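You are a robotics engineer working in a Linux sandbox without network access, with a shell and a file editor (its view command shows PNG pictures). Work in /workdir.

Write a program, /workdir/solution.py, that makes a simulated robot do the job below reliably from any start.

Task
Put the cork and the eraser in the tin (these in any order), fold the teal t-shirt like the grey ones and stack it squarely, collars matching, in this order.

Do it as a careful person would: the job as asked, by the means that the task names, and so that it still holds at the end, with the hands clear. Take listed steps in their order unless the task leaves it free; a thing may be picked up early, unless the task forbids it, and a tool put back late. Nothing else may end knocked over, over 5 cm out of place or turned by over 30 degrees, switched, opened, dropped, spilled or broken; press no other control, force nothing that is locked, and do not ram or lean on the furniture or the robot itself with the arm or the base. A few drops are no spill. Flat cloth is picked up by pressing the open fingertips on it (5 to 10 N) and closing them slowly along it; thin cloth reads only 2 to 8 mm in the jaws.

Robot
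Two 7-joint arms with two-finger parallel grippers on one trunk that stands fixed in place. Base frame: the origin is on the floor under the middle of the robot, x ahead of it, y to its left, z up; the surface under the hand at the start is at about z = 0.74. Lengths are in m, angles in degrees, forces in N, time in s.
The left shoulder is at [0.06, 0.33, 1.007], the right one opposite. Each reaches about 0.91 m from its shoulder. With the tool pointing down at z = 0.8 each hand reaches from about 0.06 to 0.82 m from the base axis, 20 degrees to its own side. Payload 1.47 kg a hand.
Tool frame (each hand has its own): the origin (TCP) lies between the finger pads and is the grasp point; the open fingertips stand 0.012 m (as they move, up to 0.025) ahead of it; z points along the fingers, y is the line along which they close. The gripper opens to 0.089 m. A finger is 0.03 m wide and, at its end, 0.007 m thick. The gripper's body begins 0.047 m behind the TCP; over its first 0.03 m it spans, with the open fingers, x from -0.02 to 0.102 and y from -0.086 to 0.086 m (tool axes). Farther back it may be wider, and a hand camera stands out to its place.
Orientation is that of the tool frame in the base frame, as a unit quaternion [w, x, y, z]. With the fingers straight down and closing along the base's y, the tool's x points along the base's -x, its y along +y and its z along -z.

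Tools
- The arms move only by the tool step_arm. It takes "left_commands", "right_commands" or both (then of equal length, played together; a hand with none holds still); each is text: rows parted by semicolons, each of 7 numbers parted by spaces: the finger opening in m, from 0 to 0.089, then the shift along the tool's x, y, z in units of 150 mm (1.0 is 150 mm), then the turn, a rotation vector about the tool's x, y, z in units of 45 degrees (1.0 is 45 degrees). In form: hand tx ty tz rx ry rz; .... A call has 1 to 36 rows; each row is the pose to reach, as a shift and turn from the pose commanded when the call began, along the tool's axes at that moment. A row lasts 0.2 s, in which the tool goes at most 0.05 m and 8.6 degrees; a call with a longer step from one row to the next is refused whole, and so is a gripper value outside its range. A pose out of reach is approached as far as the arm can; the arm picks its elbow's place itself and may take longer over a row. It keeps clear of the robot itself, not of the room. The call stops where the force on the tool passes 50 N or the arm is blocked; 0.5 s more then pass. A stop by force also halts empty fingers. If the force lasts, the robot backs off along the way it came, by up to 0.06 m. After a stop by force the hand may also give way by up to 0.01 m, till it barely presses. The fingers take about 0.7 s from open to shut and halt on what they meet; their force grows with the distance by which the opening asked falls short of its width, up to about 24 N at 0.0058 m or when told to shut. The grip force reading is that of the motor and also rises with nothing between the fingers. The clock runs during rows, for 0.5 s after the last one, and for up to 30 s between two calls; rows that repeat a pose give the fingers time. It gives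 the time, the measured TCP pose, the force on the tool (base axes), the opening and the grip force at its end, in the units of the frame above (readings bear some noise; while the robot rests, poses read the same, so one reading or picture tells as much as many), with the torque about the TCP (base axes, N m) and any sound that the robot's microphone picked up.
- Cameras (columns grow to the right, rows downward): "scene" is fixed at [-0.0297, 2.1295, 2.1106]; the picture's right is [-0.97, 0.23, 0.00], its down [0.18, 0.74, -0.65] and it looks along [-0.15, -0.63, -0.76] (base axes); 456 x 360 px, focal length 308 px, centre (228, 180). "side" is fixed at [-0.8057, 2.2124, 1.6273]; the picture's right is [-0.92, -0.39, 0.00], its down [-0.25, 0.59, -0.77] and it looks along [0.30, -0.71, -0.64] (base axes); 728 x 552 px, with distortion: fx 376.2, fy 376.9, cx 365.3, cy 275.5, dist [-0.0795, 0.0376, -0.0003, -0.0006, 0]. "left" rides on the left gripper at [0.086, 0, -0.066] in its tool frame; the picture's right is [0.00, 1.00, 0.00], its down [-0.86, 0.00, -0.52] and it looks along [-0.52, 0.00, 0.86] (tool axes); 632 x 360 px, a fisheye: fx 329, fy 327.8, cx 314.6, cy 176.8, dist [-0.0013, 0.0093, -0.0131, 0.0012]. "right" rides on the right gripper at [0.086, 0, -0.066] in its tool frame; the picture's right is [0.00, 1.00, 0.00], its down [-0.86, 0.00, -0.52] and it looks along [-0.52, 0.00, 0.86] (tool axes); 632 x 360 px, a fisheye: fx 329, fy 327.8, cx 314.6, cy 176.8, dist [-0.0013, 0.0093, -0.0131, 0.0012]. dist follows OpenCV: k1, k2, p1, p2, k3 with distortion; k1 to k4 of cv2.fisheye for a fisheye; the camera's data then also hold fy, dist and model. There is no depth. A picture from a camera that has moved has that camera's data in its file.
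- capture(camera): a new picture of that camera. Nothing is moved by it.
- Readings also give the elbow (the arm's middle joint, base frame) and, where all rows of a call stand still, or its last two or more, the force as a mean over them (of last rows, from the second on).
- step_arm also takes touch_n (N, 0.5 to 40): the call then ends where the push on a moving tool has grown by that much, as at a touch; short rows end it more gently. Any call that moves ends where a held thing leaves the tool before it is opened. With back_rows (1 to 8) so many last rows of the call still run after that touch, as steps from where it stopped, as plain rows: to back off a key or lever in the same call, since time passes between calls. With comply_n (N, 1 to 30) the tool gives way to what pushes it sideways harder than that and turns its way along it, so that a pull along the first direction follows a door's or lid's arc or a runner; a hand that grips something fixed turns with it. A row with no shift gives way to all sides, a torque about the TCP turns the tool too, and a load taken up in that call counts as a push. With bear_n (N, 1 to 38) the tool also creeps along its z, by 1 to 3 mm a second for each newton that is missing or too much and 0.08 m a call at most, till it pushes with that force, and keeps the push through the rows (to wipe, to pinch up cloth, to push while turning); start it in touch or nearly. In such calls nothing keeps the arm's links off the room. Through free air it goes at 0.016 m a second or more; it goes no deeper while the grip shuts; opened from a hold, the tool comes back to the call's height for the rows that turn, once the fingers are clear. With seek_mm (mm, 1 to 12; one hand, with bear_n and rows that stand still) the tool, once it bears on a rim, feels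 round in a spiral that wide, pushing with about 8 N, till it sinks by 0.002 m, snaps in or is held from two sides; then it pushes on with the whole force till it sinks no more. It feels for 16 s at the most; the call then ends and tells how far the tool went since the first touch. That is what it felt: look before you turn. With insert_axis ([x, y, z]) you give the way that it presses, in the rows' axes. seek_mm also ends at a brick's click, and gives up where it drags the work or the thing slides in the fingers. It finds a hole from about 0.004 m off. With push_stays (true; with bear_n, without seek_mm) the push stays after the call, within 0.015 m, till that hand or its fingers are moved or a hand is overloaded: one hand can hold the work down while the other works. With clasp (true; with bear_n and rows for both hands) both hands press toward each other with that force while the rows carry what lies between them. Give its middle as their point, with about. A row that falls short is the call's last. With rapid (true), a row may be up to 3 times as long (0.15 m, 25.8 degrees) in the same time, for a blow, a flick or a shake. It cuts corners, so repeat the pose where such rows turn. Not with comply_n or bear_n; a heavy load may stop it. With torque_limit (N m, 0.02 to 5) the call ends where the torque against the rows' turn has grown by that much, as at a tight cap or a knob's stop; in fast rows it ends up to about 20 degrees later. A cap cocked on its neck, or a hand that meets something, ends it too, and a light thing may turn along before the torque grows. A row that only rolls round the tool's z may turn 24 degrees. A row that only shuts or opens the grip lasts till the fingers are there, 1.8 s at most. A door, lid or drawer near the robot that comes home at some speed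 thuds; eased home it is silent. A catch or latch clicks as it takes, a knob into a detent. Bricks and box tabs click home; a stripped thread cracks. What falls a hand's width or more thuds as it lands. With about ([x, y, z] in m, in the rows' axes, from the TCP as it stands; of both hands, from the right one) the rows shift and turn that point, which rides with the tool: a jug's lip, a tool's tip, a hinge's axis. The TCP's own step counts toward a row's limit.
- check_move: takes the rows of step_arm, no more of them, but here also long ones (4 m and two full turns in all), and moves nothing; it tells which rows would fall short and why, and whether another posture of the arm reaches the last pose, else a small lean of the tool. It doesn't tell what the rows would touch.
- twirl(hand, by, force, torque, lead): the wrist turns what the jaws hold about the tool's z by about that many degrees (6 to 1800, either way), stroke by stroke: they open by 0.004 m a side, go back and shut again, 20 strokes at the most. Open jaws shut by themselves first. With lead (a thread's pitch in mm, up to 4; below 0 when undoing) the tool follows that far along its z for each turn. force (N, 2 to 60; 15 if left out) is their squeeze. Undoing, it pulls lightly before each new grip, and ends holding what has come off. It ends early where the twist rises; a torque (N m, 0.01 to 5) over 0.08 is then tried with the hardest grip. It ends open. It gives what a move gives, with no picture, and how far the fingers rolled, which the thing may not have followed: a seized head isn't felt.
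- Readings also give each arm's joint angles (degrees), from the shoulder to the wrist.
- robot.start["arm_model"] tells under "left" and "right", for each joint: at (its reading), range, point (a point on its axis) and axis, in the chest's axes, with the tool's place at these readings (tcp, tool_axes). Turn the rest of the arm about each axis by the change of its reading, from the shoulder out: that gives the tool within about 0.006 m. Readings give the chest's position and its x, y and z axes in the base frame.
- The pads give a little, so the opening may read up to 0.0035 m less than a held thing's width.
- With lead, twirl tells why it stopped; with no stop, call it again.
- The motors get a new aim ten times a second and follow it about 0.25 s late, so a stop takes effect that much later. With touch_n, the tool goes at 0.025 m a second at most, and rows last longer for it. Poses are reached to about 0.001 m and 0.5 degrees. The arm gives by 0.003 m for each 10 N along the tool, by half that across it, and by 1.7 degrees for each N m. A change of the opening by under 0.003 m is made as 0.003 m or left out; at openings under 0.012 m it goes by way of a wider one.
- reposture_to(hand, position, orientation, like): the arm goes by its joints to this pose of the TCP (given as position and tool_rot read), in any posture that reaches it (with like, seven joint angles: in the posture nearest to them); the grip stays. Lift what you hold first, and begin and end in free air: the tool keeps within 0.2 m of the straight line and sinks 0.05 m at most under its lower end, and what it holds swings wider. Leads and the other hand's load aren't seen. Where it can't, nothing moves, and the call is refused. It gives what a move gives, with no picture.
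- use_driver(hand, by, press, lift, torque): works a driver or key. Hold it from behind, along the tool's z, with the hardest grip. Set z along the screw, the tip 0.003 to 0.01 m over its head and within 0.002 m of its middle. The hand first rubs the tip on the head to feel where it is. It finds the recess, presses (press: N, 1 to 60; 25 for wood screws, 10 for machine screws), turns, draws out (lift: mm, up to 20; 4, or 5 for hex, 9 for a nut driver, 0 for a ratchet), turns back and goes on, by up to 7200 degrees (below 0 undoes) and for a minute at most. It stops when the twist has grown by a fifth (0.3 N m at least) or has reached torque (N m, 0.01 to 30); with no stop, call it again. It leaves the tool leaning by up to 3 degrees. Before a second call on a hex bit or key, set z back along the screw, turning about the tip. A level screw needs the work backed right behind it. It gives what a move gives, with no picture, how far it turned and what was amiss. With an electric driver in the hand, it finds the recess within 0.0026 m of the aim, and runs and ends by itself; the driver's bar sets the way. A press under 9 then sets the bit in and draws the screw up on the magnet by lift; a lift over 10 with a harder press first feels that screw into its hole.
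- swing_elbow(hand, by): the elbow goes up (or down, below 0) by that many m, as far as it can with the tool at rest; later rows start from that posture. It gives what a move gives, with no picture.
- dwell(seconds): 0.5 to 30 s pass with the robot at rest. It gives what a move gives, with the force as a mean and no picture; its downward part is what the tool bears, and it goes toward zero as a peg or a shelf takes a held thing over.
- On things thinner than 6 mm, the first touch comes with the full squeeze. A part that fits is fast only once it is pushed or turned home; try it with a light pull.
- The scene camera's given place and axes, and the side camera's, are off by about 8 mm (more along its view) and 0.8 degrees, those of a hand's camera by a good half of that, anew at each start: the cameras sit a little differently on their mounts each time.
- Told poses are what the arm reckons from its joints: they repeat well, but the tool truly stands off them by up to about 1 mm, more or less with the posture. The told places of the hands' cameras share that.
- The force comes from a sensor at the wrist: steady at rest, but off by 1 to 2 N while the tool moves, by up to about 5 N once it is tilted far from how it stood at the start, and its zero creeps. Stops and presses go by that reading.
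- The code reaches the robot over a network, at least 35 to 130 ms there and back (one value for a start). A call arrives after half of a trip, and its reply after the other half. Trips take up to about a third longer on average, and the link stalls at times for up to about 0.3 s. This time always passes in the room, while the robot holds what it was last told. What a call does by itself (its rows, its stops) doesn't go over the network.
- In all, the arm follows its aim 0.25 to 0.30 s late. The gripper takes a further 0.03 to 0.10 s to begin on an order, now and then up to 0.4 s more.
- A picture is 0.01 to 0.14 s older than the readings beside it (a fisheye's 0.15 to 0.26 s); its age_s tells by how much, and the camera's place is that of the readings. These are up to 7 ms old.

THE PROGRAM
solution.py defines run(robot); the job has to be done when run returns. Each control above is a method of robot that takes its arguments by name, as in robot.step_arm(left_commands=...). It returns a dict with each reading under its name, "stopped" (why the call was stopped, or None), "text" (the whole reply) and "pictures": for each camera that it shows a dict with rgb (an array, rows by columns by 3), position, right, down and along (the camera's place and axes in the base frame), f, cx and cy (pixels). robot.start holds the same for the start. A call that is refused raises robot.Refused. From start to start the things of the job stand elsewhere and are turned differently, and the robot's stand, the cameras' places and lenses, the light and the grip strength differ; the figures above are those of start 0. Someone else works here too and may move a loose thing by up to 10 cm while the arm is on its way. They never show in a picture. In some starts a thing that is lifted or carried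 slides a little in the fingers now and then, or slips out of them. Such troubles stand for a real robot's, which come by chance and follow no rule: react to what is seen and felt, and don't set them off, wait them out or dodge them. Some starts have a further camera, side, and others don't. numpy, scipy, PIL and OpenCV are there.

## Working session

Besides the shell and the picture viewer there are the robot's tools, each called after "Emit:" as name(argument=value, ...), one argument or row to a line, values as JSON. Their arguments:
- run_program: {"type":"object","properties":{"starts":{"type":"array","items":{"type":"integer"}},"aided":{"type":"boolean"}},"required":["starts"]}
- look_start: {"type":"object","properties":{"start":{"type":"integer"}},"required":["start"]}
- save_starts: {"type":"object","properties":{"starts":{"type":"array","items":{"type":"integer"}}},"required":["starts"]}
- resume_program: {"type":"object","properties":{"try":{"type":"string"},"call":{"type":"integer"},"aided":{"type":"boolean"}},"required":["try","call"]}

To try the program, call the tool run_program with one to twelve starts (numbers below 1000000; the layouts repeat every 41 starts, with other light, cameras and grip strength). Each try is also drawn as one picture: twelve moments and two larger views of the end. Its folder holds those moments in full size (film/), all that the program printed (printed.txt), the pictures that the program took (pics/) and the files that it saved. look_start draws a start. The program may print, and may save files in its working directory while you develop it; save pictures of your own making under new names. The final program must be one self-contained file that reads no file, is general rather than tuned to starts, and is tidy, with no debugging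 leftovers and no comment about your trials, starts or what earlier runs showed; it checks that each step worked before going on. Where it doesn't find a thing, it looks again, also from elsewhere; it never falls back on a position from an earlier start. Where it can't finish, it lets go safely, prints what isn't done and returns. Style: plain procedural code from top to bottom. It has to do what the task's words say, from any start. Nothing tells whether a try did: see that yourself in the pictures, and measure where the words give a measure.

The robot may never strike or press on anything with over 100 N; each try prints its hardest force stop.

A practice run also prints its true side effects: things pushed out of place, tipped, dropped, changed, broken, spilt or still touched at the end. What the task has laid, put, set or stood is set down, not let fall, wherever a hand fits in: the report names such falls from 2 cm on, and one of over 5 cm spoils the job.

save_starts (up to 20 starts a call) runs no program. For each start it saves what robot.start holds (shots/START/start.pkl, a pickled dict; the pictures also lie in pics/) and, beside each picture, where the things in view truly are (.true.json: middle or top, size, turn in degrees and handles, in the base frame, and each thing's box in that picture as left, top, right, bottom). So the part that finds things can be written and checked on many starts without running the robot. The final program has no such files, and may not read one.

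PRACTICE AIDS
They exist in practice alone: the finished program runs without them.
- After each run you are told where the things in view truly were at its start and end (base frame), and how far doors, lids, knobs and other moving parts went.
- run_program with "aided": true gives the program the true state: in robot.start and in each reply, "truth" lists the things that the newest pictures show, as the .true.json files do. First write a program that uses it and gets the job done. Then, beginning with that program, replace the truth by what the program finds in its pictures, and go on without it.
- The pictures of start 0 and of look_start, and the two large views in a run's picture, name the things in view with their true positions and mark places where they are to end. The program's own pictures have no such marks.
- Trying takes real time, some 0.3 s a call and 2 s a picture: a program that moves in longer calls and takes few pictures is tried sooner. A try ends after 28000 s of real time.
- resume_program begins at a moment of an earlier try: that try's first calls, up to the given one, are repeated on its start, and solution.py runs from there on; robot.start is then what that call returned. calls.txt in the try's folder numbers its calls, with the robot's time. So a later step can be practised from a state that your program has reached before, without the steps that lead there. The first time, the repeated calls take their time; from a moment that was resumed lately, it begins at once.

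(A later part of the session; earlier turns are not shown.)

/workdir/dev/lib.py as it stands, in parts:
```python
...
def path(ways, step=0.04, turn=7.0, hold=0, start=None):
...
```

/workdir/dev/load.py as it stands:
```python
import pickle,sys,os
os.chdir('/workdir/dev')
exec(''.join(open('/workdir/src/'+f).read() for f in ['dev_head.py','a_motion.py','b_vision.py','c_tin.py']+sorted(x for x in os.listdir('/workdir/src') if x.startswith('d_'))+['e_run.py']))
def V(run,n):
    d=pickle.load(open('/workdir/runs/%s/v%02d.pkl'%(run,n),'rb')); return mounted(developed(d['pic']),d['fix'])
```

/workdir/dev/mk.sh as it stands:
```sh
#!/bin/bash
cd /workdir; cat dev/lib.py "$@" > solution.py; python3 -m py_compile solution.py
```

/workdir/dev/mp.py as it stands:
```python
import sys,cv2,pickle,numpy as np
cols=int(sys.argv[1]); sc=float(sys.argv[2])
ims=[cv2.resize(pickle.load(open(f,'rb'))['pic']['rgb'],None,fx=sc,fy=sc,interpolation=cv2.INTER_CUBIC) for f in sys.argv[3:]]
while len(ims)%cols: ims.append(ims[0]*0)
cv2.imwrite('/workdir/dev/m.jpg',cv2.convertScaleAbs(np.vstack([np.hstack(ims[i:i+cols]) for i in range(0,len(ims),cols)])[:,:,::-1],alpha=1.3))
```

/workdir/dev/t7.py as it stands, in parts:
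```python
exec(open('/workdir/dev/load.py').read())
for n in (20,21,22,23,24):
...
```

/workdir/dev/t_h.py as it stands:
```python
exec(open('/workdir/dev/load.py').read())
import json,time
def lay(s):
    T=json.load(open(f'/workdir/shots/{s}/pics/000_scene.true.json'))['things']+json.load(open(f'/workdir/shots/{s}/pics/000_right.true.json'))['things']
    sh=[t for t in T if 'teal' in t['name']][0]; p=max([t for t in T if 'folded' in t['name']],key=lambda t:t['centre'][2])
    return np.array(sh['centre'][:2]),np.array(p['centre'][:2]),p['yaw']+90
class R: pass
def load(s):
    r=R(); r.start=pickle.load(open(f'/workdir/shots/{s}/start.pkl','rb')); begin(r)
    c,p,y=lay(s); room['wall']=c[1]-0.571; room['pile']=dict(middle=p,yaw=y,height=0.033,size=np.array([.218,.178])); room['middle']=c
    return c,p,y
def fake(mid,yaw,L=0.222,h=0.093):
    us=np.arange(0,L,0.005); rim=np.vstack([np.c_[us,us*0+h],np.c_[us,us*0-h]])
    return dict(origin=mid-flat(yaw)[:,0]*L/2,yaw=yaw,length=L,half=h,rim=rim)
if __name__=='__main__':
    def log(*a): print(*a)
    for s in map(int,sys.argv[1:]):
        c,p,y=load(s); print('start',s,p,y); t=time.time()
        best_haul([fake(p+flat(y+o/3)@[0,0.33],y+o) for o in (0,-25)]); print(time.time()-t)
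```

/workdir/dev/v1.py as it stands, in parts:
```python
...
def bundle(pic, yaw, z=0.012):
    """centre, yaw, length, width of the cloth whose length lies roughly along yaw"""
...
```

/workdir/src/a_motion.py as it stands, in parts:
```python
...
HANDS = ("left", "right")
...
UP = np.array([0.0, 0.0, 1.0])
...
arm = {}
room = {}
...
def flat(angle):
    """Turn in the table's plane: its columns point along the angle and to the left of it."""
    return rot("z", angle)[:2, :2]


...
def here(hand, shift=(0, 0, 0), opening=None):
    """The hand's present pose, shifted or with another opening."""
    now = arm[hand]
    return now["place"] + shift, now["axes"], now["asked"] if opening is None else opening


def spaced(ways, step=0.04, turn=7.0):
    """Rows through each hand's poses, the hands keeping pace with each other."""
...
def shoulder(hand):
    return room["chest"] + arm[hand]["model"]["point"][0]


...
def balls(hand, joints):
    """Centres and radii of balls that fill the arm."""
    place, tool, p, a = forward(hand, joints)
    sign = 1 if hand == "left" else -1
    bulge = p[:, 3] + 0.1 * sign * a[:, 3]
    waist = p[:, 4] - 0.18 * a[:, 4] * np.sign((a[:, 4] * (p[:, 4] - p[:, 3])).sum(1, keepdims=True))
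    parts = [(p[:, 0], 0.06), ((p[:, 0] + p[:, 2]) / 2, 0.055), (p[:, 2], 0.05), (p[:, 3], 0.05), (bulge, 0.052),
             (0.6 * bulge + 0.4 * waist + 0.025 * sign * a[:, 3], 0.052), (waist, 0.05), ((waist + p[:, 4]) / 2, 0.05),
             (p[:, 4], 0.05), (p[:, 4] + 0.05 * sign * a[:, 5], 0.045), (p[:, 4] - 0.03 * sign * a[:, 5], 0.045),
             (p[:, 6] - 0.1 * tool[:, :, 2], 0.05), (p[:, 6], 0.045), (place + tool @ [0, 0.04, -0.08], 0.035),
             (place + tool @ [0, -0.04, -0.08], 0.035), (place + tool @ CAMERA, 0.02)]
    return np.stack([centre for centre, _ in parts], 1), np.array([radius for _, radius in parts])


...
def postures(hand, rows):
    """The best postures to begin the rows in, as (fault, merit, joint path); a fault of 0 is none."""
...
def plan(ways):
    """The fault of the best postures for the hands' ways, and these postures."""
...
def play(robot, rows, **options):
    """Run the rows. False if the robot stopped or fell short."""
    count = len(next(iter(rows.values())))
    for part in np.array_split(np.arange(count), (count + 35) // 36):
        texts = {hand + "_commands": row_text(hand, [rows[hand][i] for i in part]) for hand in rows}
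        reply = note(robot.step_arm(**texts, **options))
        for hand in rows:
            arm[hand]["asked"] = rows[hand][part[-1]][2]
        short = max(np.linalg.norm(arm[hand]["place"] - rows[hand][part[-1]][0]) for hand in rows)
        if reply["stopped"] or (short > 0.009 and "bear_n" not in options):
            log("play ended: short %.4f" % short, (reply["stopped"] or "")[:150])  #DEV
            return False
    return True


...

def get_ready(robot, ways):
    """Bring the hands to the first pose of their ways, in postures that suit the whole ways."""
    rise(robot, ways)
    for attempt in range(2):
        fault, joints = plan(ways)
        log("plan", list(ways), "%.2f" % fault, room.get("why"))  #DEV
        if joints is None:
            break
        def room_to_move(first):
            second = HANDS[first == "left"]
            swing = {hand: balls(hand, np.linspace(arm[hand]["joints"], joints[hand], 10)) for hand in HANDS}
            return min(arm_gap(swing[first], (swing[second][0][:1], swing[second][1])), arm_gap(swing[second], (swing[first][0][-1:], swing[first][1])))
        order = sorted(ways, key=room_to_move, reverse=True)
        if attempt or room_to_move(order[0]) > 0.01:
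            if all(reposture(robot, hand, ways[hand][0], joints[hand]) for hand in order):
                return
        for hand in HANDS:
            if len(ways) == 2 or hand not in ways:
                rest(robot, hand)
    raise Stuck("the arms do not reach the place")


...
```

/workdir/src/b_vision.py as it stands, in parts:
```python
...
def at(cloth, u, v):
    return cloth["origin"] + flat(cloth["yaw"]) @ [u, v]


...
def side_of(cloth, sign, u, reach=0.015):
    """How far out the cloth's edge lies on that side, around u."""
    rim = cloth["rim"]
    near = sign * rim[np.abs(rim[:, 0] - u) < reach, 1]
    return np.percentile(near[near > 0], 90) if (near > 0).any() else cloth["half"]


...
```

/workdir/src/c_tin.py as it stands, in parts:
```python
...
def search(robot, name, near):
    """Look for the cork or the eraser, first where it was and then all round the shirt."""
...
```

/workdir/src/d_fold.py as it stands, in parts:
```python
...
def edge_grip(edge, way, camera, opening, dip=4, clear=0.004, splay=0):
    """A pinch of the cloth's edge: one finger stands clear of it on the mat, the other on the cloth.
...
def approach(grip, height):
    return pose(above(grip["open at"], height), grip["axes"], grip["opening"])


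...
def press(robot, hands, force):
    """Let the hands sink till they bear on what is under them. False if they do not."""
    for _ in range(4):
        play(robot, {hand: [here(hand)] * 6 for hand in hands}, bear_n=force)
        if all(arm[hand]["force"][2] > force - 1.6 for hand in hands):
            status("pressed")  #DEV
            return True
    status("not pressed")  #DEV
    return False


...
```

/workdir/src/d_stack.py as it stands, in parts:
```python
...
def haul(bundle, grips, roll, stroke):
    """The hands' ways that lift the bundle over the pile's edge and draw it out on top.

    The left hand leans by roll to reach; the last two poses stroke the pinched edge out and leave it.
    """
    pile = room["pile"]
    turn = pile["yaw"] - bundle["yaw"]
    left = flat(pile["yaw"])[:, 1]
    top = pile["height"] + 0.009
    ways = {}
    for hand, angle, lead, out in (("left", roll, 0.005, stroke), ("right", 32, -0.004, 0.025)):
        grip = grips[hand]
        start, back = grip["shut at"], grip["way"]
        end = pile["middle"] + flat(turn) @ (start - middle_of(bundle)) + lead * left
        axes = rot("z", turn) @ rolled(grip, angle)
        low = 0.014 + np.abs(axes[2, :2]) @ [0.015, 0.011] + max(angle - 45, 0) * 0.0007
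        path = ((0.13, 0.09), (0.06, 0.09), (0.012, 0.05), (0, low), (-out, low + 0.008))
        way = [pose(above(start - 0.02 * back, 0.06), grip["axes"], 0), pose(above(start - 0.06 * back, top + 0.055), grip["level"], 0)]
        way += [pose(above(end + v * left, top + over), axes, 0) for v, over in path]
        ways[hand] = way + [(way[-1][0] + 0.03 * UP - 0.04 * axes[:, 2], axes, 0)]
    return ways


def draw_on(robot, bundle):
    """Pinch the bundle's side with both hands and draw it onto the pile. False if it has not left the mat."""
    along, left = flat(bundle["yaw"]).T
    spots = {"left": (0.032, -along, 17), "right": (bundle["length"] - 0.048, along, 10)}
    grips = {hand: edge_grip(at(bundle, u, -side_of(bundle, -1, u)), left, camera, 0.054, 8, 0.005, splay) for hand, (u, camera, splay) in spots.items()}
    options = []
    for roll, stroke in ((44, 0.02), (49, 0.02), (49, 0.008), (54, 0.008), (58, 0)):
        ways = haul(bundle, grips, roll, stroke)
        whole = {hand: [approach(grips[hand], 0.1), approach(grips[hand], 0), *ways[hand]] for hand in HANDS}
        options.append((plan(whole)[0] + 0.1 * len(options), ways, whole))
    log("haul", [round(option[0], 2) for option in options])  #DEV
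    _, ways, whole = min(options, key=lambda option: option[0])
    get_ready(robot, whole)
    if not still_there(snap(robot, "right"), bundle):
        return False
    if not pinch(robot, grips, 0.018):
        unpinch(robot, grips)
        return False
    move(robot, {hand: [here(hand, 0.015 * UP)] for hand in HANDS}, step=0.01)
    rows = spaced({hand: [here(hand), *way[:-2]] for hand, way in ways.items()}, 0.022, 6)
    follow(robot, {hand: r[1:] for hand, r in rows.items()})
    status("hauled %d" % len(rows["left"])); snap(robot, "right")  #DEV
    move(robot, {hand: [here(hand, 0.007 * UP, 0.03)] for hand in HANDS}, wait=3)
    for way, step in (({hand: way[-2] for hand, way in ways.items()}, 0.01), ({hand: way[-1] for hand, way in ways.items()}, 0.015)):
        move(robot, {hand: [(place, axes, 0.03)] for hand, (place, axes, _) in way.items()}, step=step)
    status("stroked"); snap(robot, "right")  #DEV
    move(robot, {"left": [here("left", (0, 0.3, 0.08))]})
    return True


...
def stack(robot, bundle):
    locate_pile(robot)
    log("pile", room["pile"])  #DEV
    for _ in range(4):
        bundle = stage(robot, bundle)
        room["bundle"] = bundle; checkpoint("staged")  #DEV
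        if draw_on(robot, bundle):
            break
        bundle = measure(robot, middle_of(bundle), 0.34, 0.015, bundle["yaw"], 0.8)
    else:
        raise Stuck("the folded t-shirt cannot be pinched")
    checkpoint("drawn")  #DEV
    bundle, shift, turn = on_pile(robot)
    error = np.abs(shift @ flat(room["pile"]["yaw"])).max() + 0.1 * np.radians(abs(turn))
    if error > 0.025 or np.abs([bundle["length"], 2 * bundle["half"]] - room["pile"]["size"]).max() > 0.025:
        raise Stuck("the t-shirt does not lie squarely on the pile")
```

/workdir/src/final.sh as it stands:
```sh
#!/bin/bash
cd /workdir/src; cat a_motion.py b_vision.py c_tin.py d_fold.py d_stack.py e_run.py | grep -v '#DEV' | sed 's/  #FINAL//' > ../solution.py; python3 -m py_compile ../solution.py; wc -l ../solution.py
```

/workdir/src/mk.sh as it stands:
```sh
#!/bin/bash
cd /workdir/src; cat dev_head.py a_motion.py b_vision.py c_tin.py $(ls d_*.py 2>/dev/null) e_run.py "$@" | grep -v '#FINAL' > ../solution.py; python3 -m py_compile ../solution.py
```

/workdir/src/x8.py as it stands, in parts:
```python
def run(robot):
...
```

Emit:
resume_program(
  try="041_start26",
  call=130,
  aided=true,
)

```text
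start 26: the program ran to its end; ended at 258 s after 27 calls; force stops 0; side effects: none; picture: runs/042_start26/film.png
truly, at the start (base frame, m): cork middle [0.447, -0.167, 0.757], turned -66.0 degrees; tin top [0.679, -0.35, 0.744], turned -60.0 degrees; eraser middle [0.379, 0.31, 0.748], turned 3.0 degrees; teal t-shirt middle [0.471, 0.07, 0.742], its own corners (two of the hem, then the upper outer ends) [[0.24, -0.096, 0.742], [0.239, 0.237, 0.742], [0.586, 0.323, 0.743], [0.586, -0.182, 0.743]], the middle of its top edge [0.674, 0.07, 0.742], 100% lying open; tin middle [0.679, -0.35, 0.75], turned -60.0 degrees; folded grey t-shirt middle [0.344, -0.376, 0.771], turned -90.0 degrees; folded grey t-shirt middle [0.354, -0.373, 0.75], turned -93.0 degrees; palette middle [0.343, 0.433, 0.749], turned -90.0 degrees; model cradle middle [0.436, 0.46, 0.747], turned -90.0 degrees; thimble cup middle [0.27, 0.431, 0.753], turned -90.0 degrees; coal store middle [0.532, 0.49, 0.774], turned -90.0 degrees; wooden painting handle middle [0.348, 0.503, 0.768], turned -90.0 degrees
truly, at the end (base frame, m): cork middle [0.7, -0.374, 0.761], turned -92.0 degrees; tin top [0.679, -0.35, 0.744], turned -60.0 degrees; eraser middle [0.663, -0.316, 0.752], turned 1.0 degrees; teal t-shirt middle [0.411, -0.037, 0.753], its own corners (two of the hem, then the upper outer ends) [[0.505, -0.062, 0.753], [0.474, -0.108, 0.755], [0.445, -0.028, 0.758], [0.444, -0.007, 0.76]], the middle of its top edge [0.504, -0.084, 0.746], 27% lying open; folded grey t-shirt middle [0.344, -0.376, 0.771], turned -90.0 degrees; folded grey t-shirt middle [0.354, -0.373, 0.75], turned -93.0 degrees; tin middle [0.679, -0.35, 0.75], turned -60.0 degrees
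```

```bash
cd /workdir; R=$(ls -d runs/* | tail -1); cat $R/log.txt | cut -c1-420
```

```text
 238.3 plan ['left', 'right'] 0.11 gap 0.031 wall 0.064 faults 0.00 0.00
 244.4 17 10 49 0.11 gap 0.031 wall 0.064 faults 0.00 0.00 ['stopped', 'text', 'every row is in reach', 'truth', 'pictures'] every row is in reach
 244.4 17 10 44 0.09 gap 0.032 wall 0.042 faults 0.00 0.00  every row is in reach
 244.4 17 10 38 0.34 gap 0.024 wall 0.042 faults 0.00 0.00  every row is in reach
 244.4 17 10 54 0.00 gap 0.051 wall 0.042 faults 0.00 0.00  left hand would fall short: row 6 (row 6: the arm would meet the robot's body; short by 0.021 m and 0.0 degrees; no clear posture reaches the last pose from here; it does with the tool turned by [-10.0, 3.0, -10.0] degrees about the base axes)
 246.0 plan ['left', 'right'] 0.00 gap 0.053 wall 0.062 faults 0.00 0.00
 248.4 12 14 49 0.00 gap 0.053 wall 0.062 faults 0.00 0.00  every row is in reach
 248.4 12 14 44 0.00 gap 0.052 wall 0.063 faults 0.00 0.00  every row is in reach
 248.4 12 14 38 0.00 gap 0.047 wall 0.063 faults 0.00 0.00  every row is in reach
 248.4 12 14 54 0.00 gap 0.053 wall 0.063 faults 0.00 0.00  every row is in reach
 250.1 plan ['left', 'right'] 0.00 gap 0.045 wall 0.043 faults 0.00 0.00
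 252.4 8 18 49 0.00 gap 0.045 wall 0.043 faults 0.00 0.00  every row is in reach
 252.4 8 18 44 0.00 gap 0.054 wall 0.044 faults 0.00 0.00  every row is in reach
 252.4 8 18 38 0.00 gap 0.052 wall 0.044 faults 0.00 0.00  every row is in reach
 252.4 8 18 54 0.00 gap 0.055 wall 0.044 faults 0.00 0.00  every row is in reach
 254.0 plan ['left', 'right'] 0.44 gap 0.020 wall 0.042 faults 0.00 0.00
 256.8 22 10 49 0.44 gap 0.020 wall 0.042 faults 0.00 0.00  left hand would fall short: row 5, 6, 7, 8, 9 (row 5: the arm would meet the other arm; short by 0.02 m and 0.0 degrees; another posture of the arm reaches the last pose)
 256.8 22 10 44 0.75 gap 0.010 wall 0.042 faults 0.00 0.00  left hand would fall short: row 5, 6, 7, 8, 9 (row 5: the arm would meet the other arm; short by 0.026 m and 0.0 degrees; another posture of the arm reaches the last pose)
 256.8 22 10 38 1.04 gap 0.000 wall 0.042 faults 0.00 0.00  left hand would fall short: row 5, 6, 7, 8, 9 (row 5: the arm would meet the other arm; short by 0.034 m and 0.0 degrees; another posture of the arm reaches the last pose)
 256.8 22 10 54 0.00 gap 0.038 wall 0.042 faults 0.00 0.00  left hand would fall short: row 5, 6, 7, 8, 9 (row 5: the arm would meet the other arm; short by 0.012 m and 0.0 degrees; no clear posture reaches the last pose from here; it does with the tool turned by [-20.0, 6.0, -22.0] degrees about the base axes)
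```

```bash
cd /workdir; cat dev/t_g.py | head -50; cat > dev/t_p.py <<'E'
exec(open('/workdir/dev/load.py').read())
a,r=pickle.load(open('/workdir/runs/041_start26/state_staged.pkl','rb')); arm.update(a); room.update(r); bundle=room['bundle']
along, left = flat(bundle["yaw"]).T
print(shoulder('right'))
for sl, sr in ((17, 10), (12, 14)):
    spots = {"left": (0.032, -along, sl), "right": (bundle["length"] - 0.048, along, sr)}
    grips = {hand: edge_grip(at(bundle, u, -side_of(bundle, -1, u)), left, camera, 0.054, 8, 0.005, splay) for hand, (u, camera, splay) in spots.items()}
    for roll, stroke in ((49, 0.02), (44, 0.02), (38, 0.02), (54, 0.008)):
        ways = haul(bundle, grips, roll, stroke)
        whole = {hand: [approach(grips[hand], 0.1), approach(grips[hand], 0), *ways[hand]] for hand in HANDS}
        rows=spaced(whole,0.05,10); path=postures('left',rows['left'])[0][2]
        c,rad=balls('left',path)
        d=np.linalg.norm(c[...,:2]-shoulder('right')[:2],axis=2)-rad
        i,j=np.unravel_index(d.argmin(),d.shape)
        z=c[...,2]-rad; z=np.where(c[...,0]-rad<0.21,z,9); i2,j2=np.unravel_index(z.argmin(),z.shape)
        print(sl,sr,roll,'ped %.3f'%d.min(),i,j,c[i,j],' plate',z.min().round(3),i2,j2,c[i2,j2])
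E
python3 dev/t_p.py
```

```text
exec(open('/workdir/dev/t_h.py').read().split("if __name__")[0])
def log(*a): pass
D=dict(rg=0,dirf=-7,dist=0.33,lr=45,ls=5,lg=15,ly=0,rr=30,rs=0,ry=0,ul=0.032,ur=0.048,stroke=0.012,off=-22,H=0.125)
def build(p,y,q):
    b=fake(p+flat(y+q["dirf"])@[0,q["dist"]],y+q['off'],0.218,0.092)
    along,left=flat(b['yaw']).T
    spots={"left":(q['ul'],-along,q['lg']),"right":(b["length"]-q["ur"],along,q["rg"])}
    grips={h:edge_grip(at(b,u,-0.092),left,c,0.054,8,0.005,s) for h,(u,c,s) in spots.items()}
    pile=room['pile']; turn=pile['yaw']-b['yaw']; left=flat(pile['yaw'])[:,1]; top=pile['height']+0.009; ways={}
    for hand,roll,splay,yo,lead,out in (("left",q['lr'],q['ls'],q['ly'],0.006,q['stroke']),("right",q['rr'],q['rs'],q['ry'],-0.004,0.025)):
        g=grips[hand]; start,back=g['shut at'],g['way']
        end=pile['middle']+flat(turn)@(start-middle_of(b))+lead*left
        axes=rot('z',turn+yo)@rolled(g,roll)@rot('y',-splay); low=0.014+np.abs(axes[2,:2])@[0.015,0.011]
        w=[approach(g,0.1),approach(g,0),pose(above(start-0.02*back,0.06),g['axes'],0),pose(above(start-0.07*back,top+q['H']),g['level'],0)]
        w+=[pose(above(end+v*left,top+o),axes,0) for v,o in ((0.1,q['H']),(0.04,0.085),(0.01,0.045),(0,low),(-out,low+0.008))]
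        w.append((w[-1][0]+0.03*UP-0.04*axes[:,2],axes,0))
        ways[hand]=w
    return ways
def detail(ways,j):
    rows=spaced(ways,0.05,10); P={}
    for h in HANDS:
        q=j[h][None]; path=[]
        for r in rows[h]: q=solve(h,q,r,3)[0]; path.append(q[0])
        P[h]=np.array(path)
    a,b=balls('left',P['left']),balls('right',P['right'])
    g=np.linalg.norm(a[0][:,:,None]-b[0][:,None],axis=3)-a[1][:,None]-b[1]
    i=np.unravel_index(g.argmin(),g.shape)
    return 'row %d/%d L%d R%d lwall %.3f'%(i[0],len(g),i[1],i[2],wall_gap('left',P['left']).min()),P
if __name__=='__main__':
    for s in range(41):
        c,p,y=load(s); w=build(p,y,D); f,j=plan(w)
        print(s,np.round(p,2),y,'%.2f'%f,room['why'],detail(w,j)[0] if j else '')
[ 0.0601 -0.3299  1.0069]
17 10 49 ped 0.072 20 15 [ 0.1448 -0.3666  0.9109]  plate 0.779 2 15 [ 0.2144 -0.0193  0.7988]
17 10 44 ped 0.075 20 15 [ 0.1449 -0.3725  0.914 ]  plate 0.779 2 15 [ 0.2144 -0.0193  0.7988]
17 10 38 ped 0.076 13 15 [ 0.1556 -0.3237  0.9179]  plate 0.779 2 15 [ 0.2144 -0.0193  0.7988]
17 10 54 ped 0.066 21 15 [ 0.1444 -0.3491  0.9079]  plate 0.779 2 15 [ 0.2144 -0.0193  0.7988]
12 14 49 ped 0.078 20 15 [ 0.1537 -0.3587  0.9167]  plate 0.788 2 15 [ 0.2185 -0.0232  0.8079]
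12 14 44 ped 0.080 20 15 [ 0.1539 -0.3653  0.9204]  plate 0.788 2 15 [ 0.2185 -0.0232  0.8079]
12 14 38 ped 0.082 13 15 [ 0.1612 -0.3179  0.9252]  plate 0.788 2 15 [ 0.2185 -0.0232  0.8079]
12 14 54 ped 0.074 21 15 [ 0.1534 -0.3408  0.9131]  plate 0.788 2 15 [ 0.2185 -0.0232  0.8079]
```

```bash
cd /workdir/src; python3 - <<'E'
s=open('a_motion.py').read()
s=s.replace('''    parts = [(p[:, 0], 0.06), ((p[:, 0] + p[:, 2]) / 2, 0.055),''','''    pedestal = [(p[:, 0] - drop * UP, 0.045) for drop in (0.07, 0.11, 0.15)]
    parts = [*pedestal, (p[:, 0], 0.06), ((p[:, 0] + p[:, 2]) / 2, 0.055),''')
open('a_motion.py','w').write(s)
s=open('d_stack.py').read()
old=s[s.index('def draw_on'):s.index('    get_ready(robot, whole)')]
new='''def best_haul(bundle):
    """The grips on the bundle's side, and the ways onto the pile, that suit the arms best."""
    along, left = flat(bundle["yaw"]).T
    options = []
    for roll, stroke in ((44, 0.02), (49, 0.02), (49, 0.008), (54, 0.008), (58, 0)):
        for splays in ((14, 12), (9, 17), (19, 9)):
            spots = zip(HANDS, (0.032, bundle["length"] - 0.048), (-along, along), splays)
            grips = {hand: edge_grip(at(bundle, u, -side_of(bundle, -1, u)), left, camera, 0.054, 8, 0.005, splay) for hand, u, camera, splay in spots}
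            ways = haul(bundle, grips, roll, stroke)
            ways = {hand: [approach(grips[hand], 0.1), approach(grips[hand], 0), *ways[hand]] for hand in HANDS}
            fault = plan(ways)[0]
            log("haul", roll, stroke, splays, round(fault, 2))  #DEV
            if fault == 0:
                return grips, ways
            options.append((fault + 0.03 * len(options), grips, ways))
    return min(options, key=lambda option: option[0])[1:]


def draw_on(robot, bundle):
    """Pinch the bundle's side with both hands and draw it onto the pile. False if it has not left the mat."""
    grips, ways = best_haul(bundle)
'''
s=s.replace(old,new).replace('    get_ready(robot, whole)\n','    get_ready(robot, ways)\n').replace('[here(hand), *way[:-2]]','[here(hand), *way[2:-2]]')
s=s.replace('''(("left", roll, 0.005, stroke), ("right", 32, -0.004, 0.025))''','''(("left", roll, 0.006 + 0.001 * (roll - 44), stroke), ("right", 32, -0.005, 0.025))''')
open('d_stack.py','w').write(s)
E
cd ..; sed -n 1,30p dev/t_h.py; cat > dev/t_b.py <<'E'
exec(open('/workdir/dev/t_h.py').read().split("if __name__")[0])
import time
LL=[]
def log(*a): LL.append(a)
for s in range(41):
    c,p,y=load(s); out=[]
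    for off in (-32,-18):
        b=fake(p+flat(y-13)@[0,0.34],y+off,0.222,0.093); LL.clear(); t=time.time()
        g,w=best_haul(b); f=plan(w)[0]
        out.append('%d opts f=%.2f %s'%(len(LL),f,LL[-1][1:4] if f==0 else room['why']))
    print(s,np.round(p,2),y,out,'%.1fs'%(time.time()-t))
E
python3 dev/t_b.py
```

```text
exec(open('/workdir/dev/load.py').read())
import json,time
def lay(s):
    T=json.load(open(f'/workdir/shots/{s}/pics/000_scene.true.json'))['things']+json.load(open(f'/workdir/shots/{s}/pics/000_right.true.json'))['things']
    sh=[t for t in T if 'teal' in t['name']][0]; p=max([t for t in T if 'folded' in t['name']],key=lambda t:t['centre'][2])
    return np.array(sh['centre'][:2]),np.array(p['centre'][:2]),p['yaw']+90
class R: pass
def load(s):
    r=R(); r.start=pickle.load(open(f'/workdir/shots/{s}/start.pkl','rb')); begin(r)
    c,p,y=lay(s); room['wall']=c[1]-0.571; room['pile']=dict(middle=p,yaw=y,height=0.033,size=np.array([.218,.178])); room['middle']=c
    return c,p,y
def fake(mid,yaw,L=0.222,h=0.093):
    us=np.arange(0,L,0.005); rim=np.vstack([np.c_[us,us*0+h],np.c_[us,us*0-h]])
    return dict(origin=mid-flat(yaw)[:,0]*L/2,yaw=yaw,length=L,half=h,rim=rim)
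if __name__=='__main__':
    def log(*a): print(*a)
    for s in map(int,sys.argv[1:]):
        c,p,y=load(s); print('start',s,p,y); t=time.time()
        best_haul([fake(p+flat(y+o/3)@[0,0.33],y+o) for o in (0,-25)]); print(time.time()-t)
0 [ 0.43 -0.43] 2.0 ['1 opts f=0.00 (44, 0.02, (14, 12))', '1 opts f=0.00 (44, 0.02, (14, 12))'] 0.2s
1 [ 0.46 -0.33] -1.0 ['1 opts f=0.00 (44, 0.02, (14, 12))', '1 opts f=0.00 (44, 0.02, (14, 12))'] 0.2s
2 [ 0.44 -0.42] -5.0 ['1 opts f=0.00 (44, 0.02, (14, 12))', '1 opts f=0.00 (44, 0.02, (14, 12))'] 0.2s
3 [ 0.45 -0.42] 4.0 ['1 opts f=0.00 (44, 0.02, (14, 12))', '1 opts f=0.00 (44, 0.02, (14, 12))'] 0.2s
4 [ 0.39 -0.37] -3.0 ['1 opts f=0.00 (44, 0.02, (14, 12))', '1 opts f=0.00 (44, 0.02, (14, 12))'] 0.2s
5 [ 0.4  -0.41] -2.0 ['1 opts f=0.00 (44, 0.02, (14, 12))', '1 opts f=0.00 (44, 0.02, (14, 12))'] 0.2s
6 [ 0.38 -0.42] 2.0 ['1 opts f=0.00 (44, 0.02, (14, 12))', '1 opts f=0.00 (44, 0.02, (14, 12))'] 0.2s
7 [ 0.5  -0.42] 1.0 ['1 opts f=0.00 (44, 0.02, (14, 12))', '1 opts f=0.00 (44, 0.02, (14, 12))'] 0.2s
8 [ 0.44 -0.37] 0.0 ['1 opts f=0.00 (44, 0.02, (14, 12))', '1 opts f=0.00 (44, 0.02, (14, 12))'] 0.2s
9 [ 0.44 -0.38] 2.0 ['1 opts f=0.00 (44, 0.02, (14, 12))', '1 opts f=0.00 (44, 0.02, (14, 12))'] 0.2s
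10 [ 0.43 -0.35] -4.0 ['1 opts f=0.00 (44, 0.02, (14, 12))', '1 opts f=0.00 (44, 0.02, (14, 12))'] 0.2s
11 [ 0.36 -0.33] -18.0 ['1 opts f=0.00 (44, 0.02, (14, 12))', '1 opts f=0.00 (44, 0.02, (14, 12))'] 0.2s
12 [ 0.47 -0.33] -6.0 ['1 opts f=0.00 (44, 0.02, (14, 12))', '1 opts f=0.00 (44, 0.02, (14, 12))'] 0.2s
13 [ 0.39 -0.37] -1.0 ['1 opts f=0.00 (44, 0.02, (14, 12))', '1 opts f=0.00 (44, 0.02, (14, 12))'] 0.2s
14 [ 0.4  -0.37] -3.0 ['1 opts f=0.00 (44, 0.02, (14, 12))', '1 opts f=0.00 (44, 0.02, (14, 12))'] 0.2s
15 [ 0.53 -0.34] 25.0 ['1 opts f=0.00 (44, 0.02, (14, 12))', '1 opts f=0.00 (44, 0.02, (14, 12))'] 0.2s
16 [ 0.39 -0.43] 1.0 ['1 opts f=0.00 (44, 0.02, (14, 12))', '1 opts f=0.00 (44, 0.02, (14, 12))'] 0.2s
17 [ 0.5  -0.37] 1.0 ['1 opts f=0.00 (44, 0.02, (14, 12))', '1 opts f=0.00 (44, 0.02, (14, 12))'] 0.2s
18 [ 0.39 -0.37] 3.0 ['1 opts f=0.00 (44, 0.02, (14, 12))', '1 opts f=0.00 (44, 0.02, (14, 12))'] 0.2s
19 [ 0.4  -0.47] 8.0 ['7 opts f=0.00 (49, 0.008, (14, 12))', '7 opts f=0.00 (49, 0.008, (14, 12))'] 0.8s
20 [ 0.38 -0.34] 12.0 ['1 opts f=0.00 (44, 0.02, (14, 12))', '2 opts f=0.00 (44, 0.02, (9, 17))'] 0.3s
21 [ 0.44 -0.42] 1.0 ['1 opts f=0.00 (44, 0.02, (14, 12))', '1 opts f=0.00 (44, 0.02, (14, 12))'] 0.2s
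22 [ 0.4  -0.41] 7.0 ['1 opts f=0.00 (44, 0.02, (14, 12))', '1 opts f=0.00 (44, 0.02, (14, 12))'] 0.2s
23 [ 0.41 -0.37] -2.0 ['1 opts f=0.00 (44, 0.02, (14, 12))', '1 opts f=0.00 (44, 0.02, (14, 12))'] 0.2s
24 [ 0.43 -0.34] 7.0 ['1 opts f=0.00 (44, 0.02, (14, 12))', '1 opts f=0.00 (44, 0.02, (14, 12))'] 0.2s
25 [ 0.45 -0.42] -1.0 ['1 opts f=0.00 (44, 0.02, (14, 12))', '1 opts f=0.00 (44, 0.02, (14, 12))'] 0.2s
26 [ 0.34 -0.38] 0.0 ['2 opts f=0.00 (44, 0.02, (9, 17))', '2 opts f=0.00 (44, 0.02, (9, 17))'] 0.3s
27 [ 0.5  -0.38] -2.0 ['1 opts f=0.00 (44, 0.02, (14, 12))', '1 opts f=0.00 (44, 0.02, (14, 12))'] 0.2s
28 [ 0.42 -0.39] 8.0 ['1 opts f=0.00 (44, 0.02, (14, 12))', '1 opts f=0.00 (44, 0.02, (14, 12))'] 0.2s
29 [ 0.44 -0.42] 3.0 ['1 opts f=0.00 (44, 0.02, (14, 12))', '1 opts f=0.00 (44, 0.02, (14, 12))'] 0.2s
30 [ 0.36 -0.31] -7.0 ['1 opts f=0.00 (44, 0.02, (14, 12))', '1 opts f=0.00 (44, 0.02, (14, 12))'] 0.2s
31 [ 0.39 -0.37] 1.0 ['1 opts f=0.00 (44, 0.02, (14, 12))', '1 opts f=0.00 (44, 0.02, (14, 12))'] 0.2s
32 [ 0.48 -0.33] -4.0 ['1 opts f=0.00 (44, 0.02, (14, 12))', '1 opts f=0.00 (44, 0.02, (14, 12))'] 0.2s
33 [ 0.41 -0.34] -10.0 ['1 opts f=0.00 (44, 0.02, (14, 12))', '1 opts f=0.00 (44, 0.02, (14, 12))'] 0.2s
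34 [ 0.4  -0.37] 1.0 ['1 opts f=0.00 (44, 0.02, (14, 12))', '1 opts f=0.00 (44, 0.02, (14, 12))'] 0.2s
35 [ 0.44 -0.46] -3.0 ['1 opts f=0.00 (44, 0.02, (14, 12))', '1 opts f=0.00 (44, 0.02, (14, 12))'] 0.2s
36 [ 0.5  -0.34] 1.0 ['1 opts f=0.00 (44, 0.02, (14, 12))', '1 opts f=0.00 (44, 0.02, (14, 12))'] 0.2s
37 [ 0.4  -0.36] -5.0 ['1 opts f=0.00 (44, 0.02, (14, 12))', '1 opts f=0.00 (44, 0.02, (14, 12))'] 0.2s
38 [ 0.45 -0.37] 1.0 ['1 opts f=0.00 (44, 0.02, (14, 12))', '1 opts f=0.00 (44, 0.02, (14, 12))'] 0.2s
39 [ 0.37 -0.36] -3.0 ['1 opts f=0.00 (44, 0.02, (14, 12))', '1 opts f=0.00 (44, 0.02, (14, 12))'] 0.2s
40 [ 0.44 -0.42] 1.0 ['1 opts f=0.00 (44, 0.02, (14, 12))', '1 opts f=0.00 (44, 0.02, (14, 12))'] 0.2s
```

```bash
cd /workdir/src; python3 - <<'E'
s=open('d_stack.py').read()
s=s.replace('''    if error > 0.025 or np.abs([bundle["length"], 2 * bundle["half"]] - room["pile"]["size"]).max() > 0.025:
''','''    outer_size = room["pile"]["size"] + 0.01
    if error > 0.025 or np.abs([bundle["length"], 2 * bundle["half"]] - outer_size).max() > 0.025:
''')
open('d_stack.py','w').write(s)
E
./mk.sh; cat > ../dev/rep.py <<'E'
import sys,glob,re,os,subprocess
runs=sorted(glob.glob('/workdir/runs/*')); tag=sys.argv[1] if len(sys.argv)>1 else os.path.basename(runs[-1])[:3]
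pics=[]
for r in sorted(glob.glob('/workdir/runs/%s_*'%tag),key=lambda r:int(r.split('start')[-1])):
    L=open(r+'/log.txt').read().split('\n'); c=lambda k:sum(k in l for l in L)
    cl=[re.search(r'yaw (\S+) len (\S+) half (\S+)',l).groups() for l in L if re.match(r' *\S+ (cloth|stacked) ',l)]
    off=[l.split('OFF')[1] for l in L if ' OFF ' in l]
    tops=[eval(l[l.index('{'):])['top_z'] for l in L if '   truth {' in l]
    print(os.path.basename(r),'hover',c(' hover '),'grips',c('gripped'),'pinches',c(' pinched '),'slides',c(' slid '),'| w',' '.join('%.0f'%(2000*float(x[2])) for x in cl),'| len',cl[-1][1] if cl else '','OFF',re.sub(r'(\.\d)\d{6,}',r'\1',off[-1]) if off else '','top',tops[-1:] )
    for l in L:
        if '!!' in l or 'refused' in l or 'not pressed' in l or ('play ended' in l and 'touch' not in l) or (' plan ' in l and not re.search(r"\] 0\.[01]\d gap",l)): print('    ',re.sub(' +',' ',l)[:170])
    v=sorted(glob.glob(r+'/v*.pkl')); pics+=v[-2:]
subprocess.run(['python3','/workdir/dev/mp.py','4','0.7']+pics)
E
python3 ../dev/rep.py 041
```

```text
041_start15 hover 2 grips 2 pinches 5 slides 3 | w 331 255 253 186 187 184 184 183 191 | len 0.2244 OFF  [-0.0011 -0.001 ] -0.4 top [0.817]
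      39.0 play ended: short 0.0084 stopped in row 6 (right hand): the force on the tool changed by as much as was asked; the commanded pose now lies on the row's line, as far
      46.3 plan ['right'] 0.22 gap 0.028 wall 0.067 faults 0.00 0.00
      67.1 play ended: short 0.0083 stopped in row 7 (right hand): the force on the tool changed by as much as was asked; the commanded pose now lies on the row's line, as far
041_start19 hover 2 grips 2 pinches 5 slides 1 | w 331 256 258 182 194 193 205 | len 0.2261 OFF  [-0.0018 -0.0029] 4.5 top [0.817]
      39.6 play ended: short 0.0056 stopped in row 8 (right hand): the force on the tool changed by as much as was asked; the commanded pose now lies on the row's line, as far
      67.7 play ended: short 0.0085 stopped in row 7 (right hand): the force on the tool changed by as much as was asked; the commanded pose now lies on the row's line, as far
041_start20 hover 2 grips 2 pinches 5 slides 2 | w 331 257 257 181 187 186 185 203 | len 0.2241 OFF  [0.0021 0.0048] -0.0 top [0.818]
      40.1 play ended: short 0.0078 stopped in row 7 (right hand): the force on the tool changed by as much as was asked; the commanded pose now lies on the row's line, as far
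      67.4 play ended: short 0.0070 stopped in row 7 (right hand): the force on the tool changed by as much as was asked; the commanded pose now lies on the row's line, as far
041_start26 hover 2 grips 2 pinches 5 slides 1 | w 330 254 254 182 185 186 192 | len 0.2229 OFF  [0.0005 0.0015] 1.3 top [0.815]
      40.1 play ended: short 0.0091 stopped in row 7 (right hand): the force on the tool changed by as much as was asked; the commanded pose now lies on the row's line, as far
      47.2 plan ['right'] 1.17 gap -0.004 wall 0.061 faults 0.00 0.00
      47.2 plan ['right'] 1.17 gap -0.004 wall 0.061 faults 0.00 0.00
      65.9 play ended: short 0.0083 stopped in row 7 (right hand): the force on the tool changed by as much as was asked; the commanded pose now lies on the row's line, as far
      261.3 !! left hand out of reach, approached as far as the arm can: row 23 (row 23: the arm would meet the robot's body; short by 0.012 m and 0.0 degrees)
      261.3 play ended: short 0.0359 
      266.9 !! left hand out of reach, approached as far as the arm can: row 1 (row 1: the arm would meet the other arm; short by 0.036 m and 0.0 degrees)
      266.9 play ended: short 0.3083 
```

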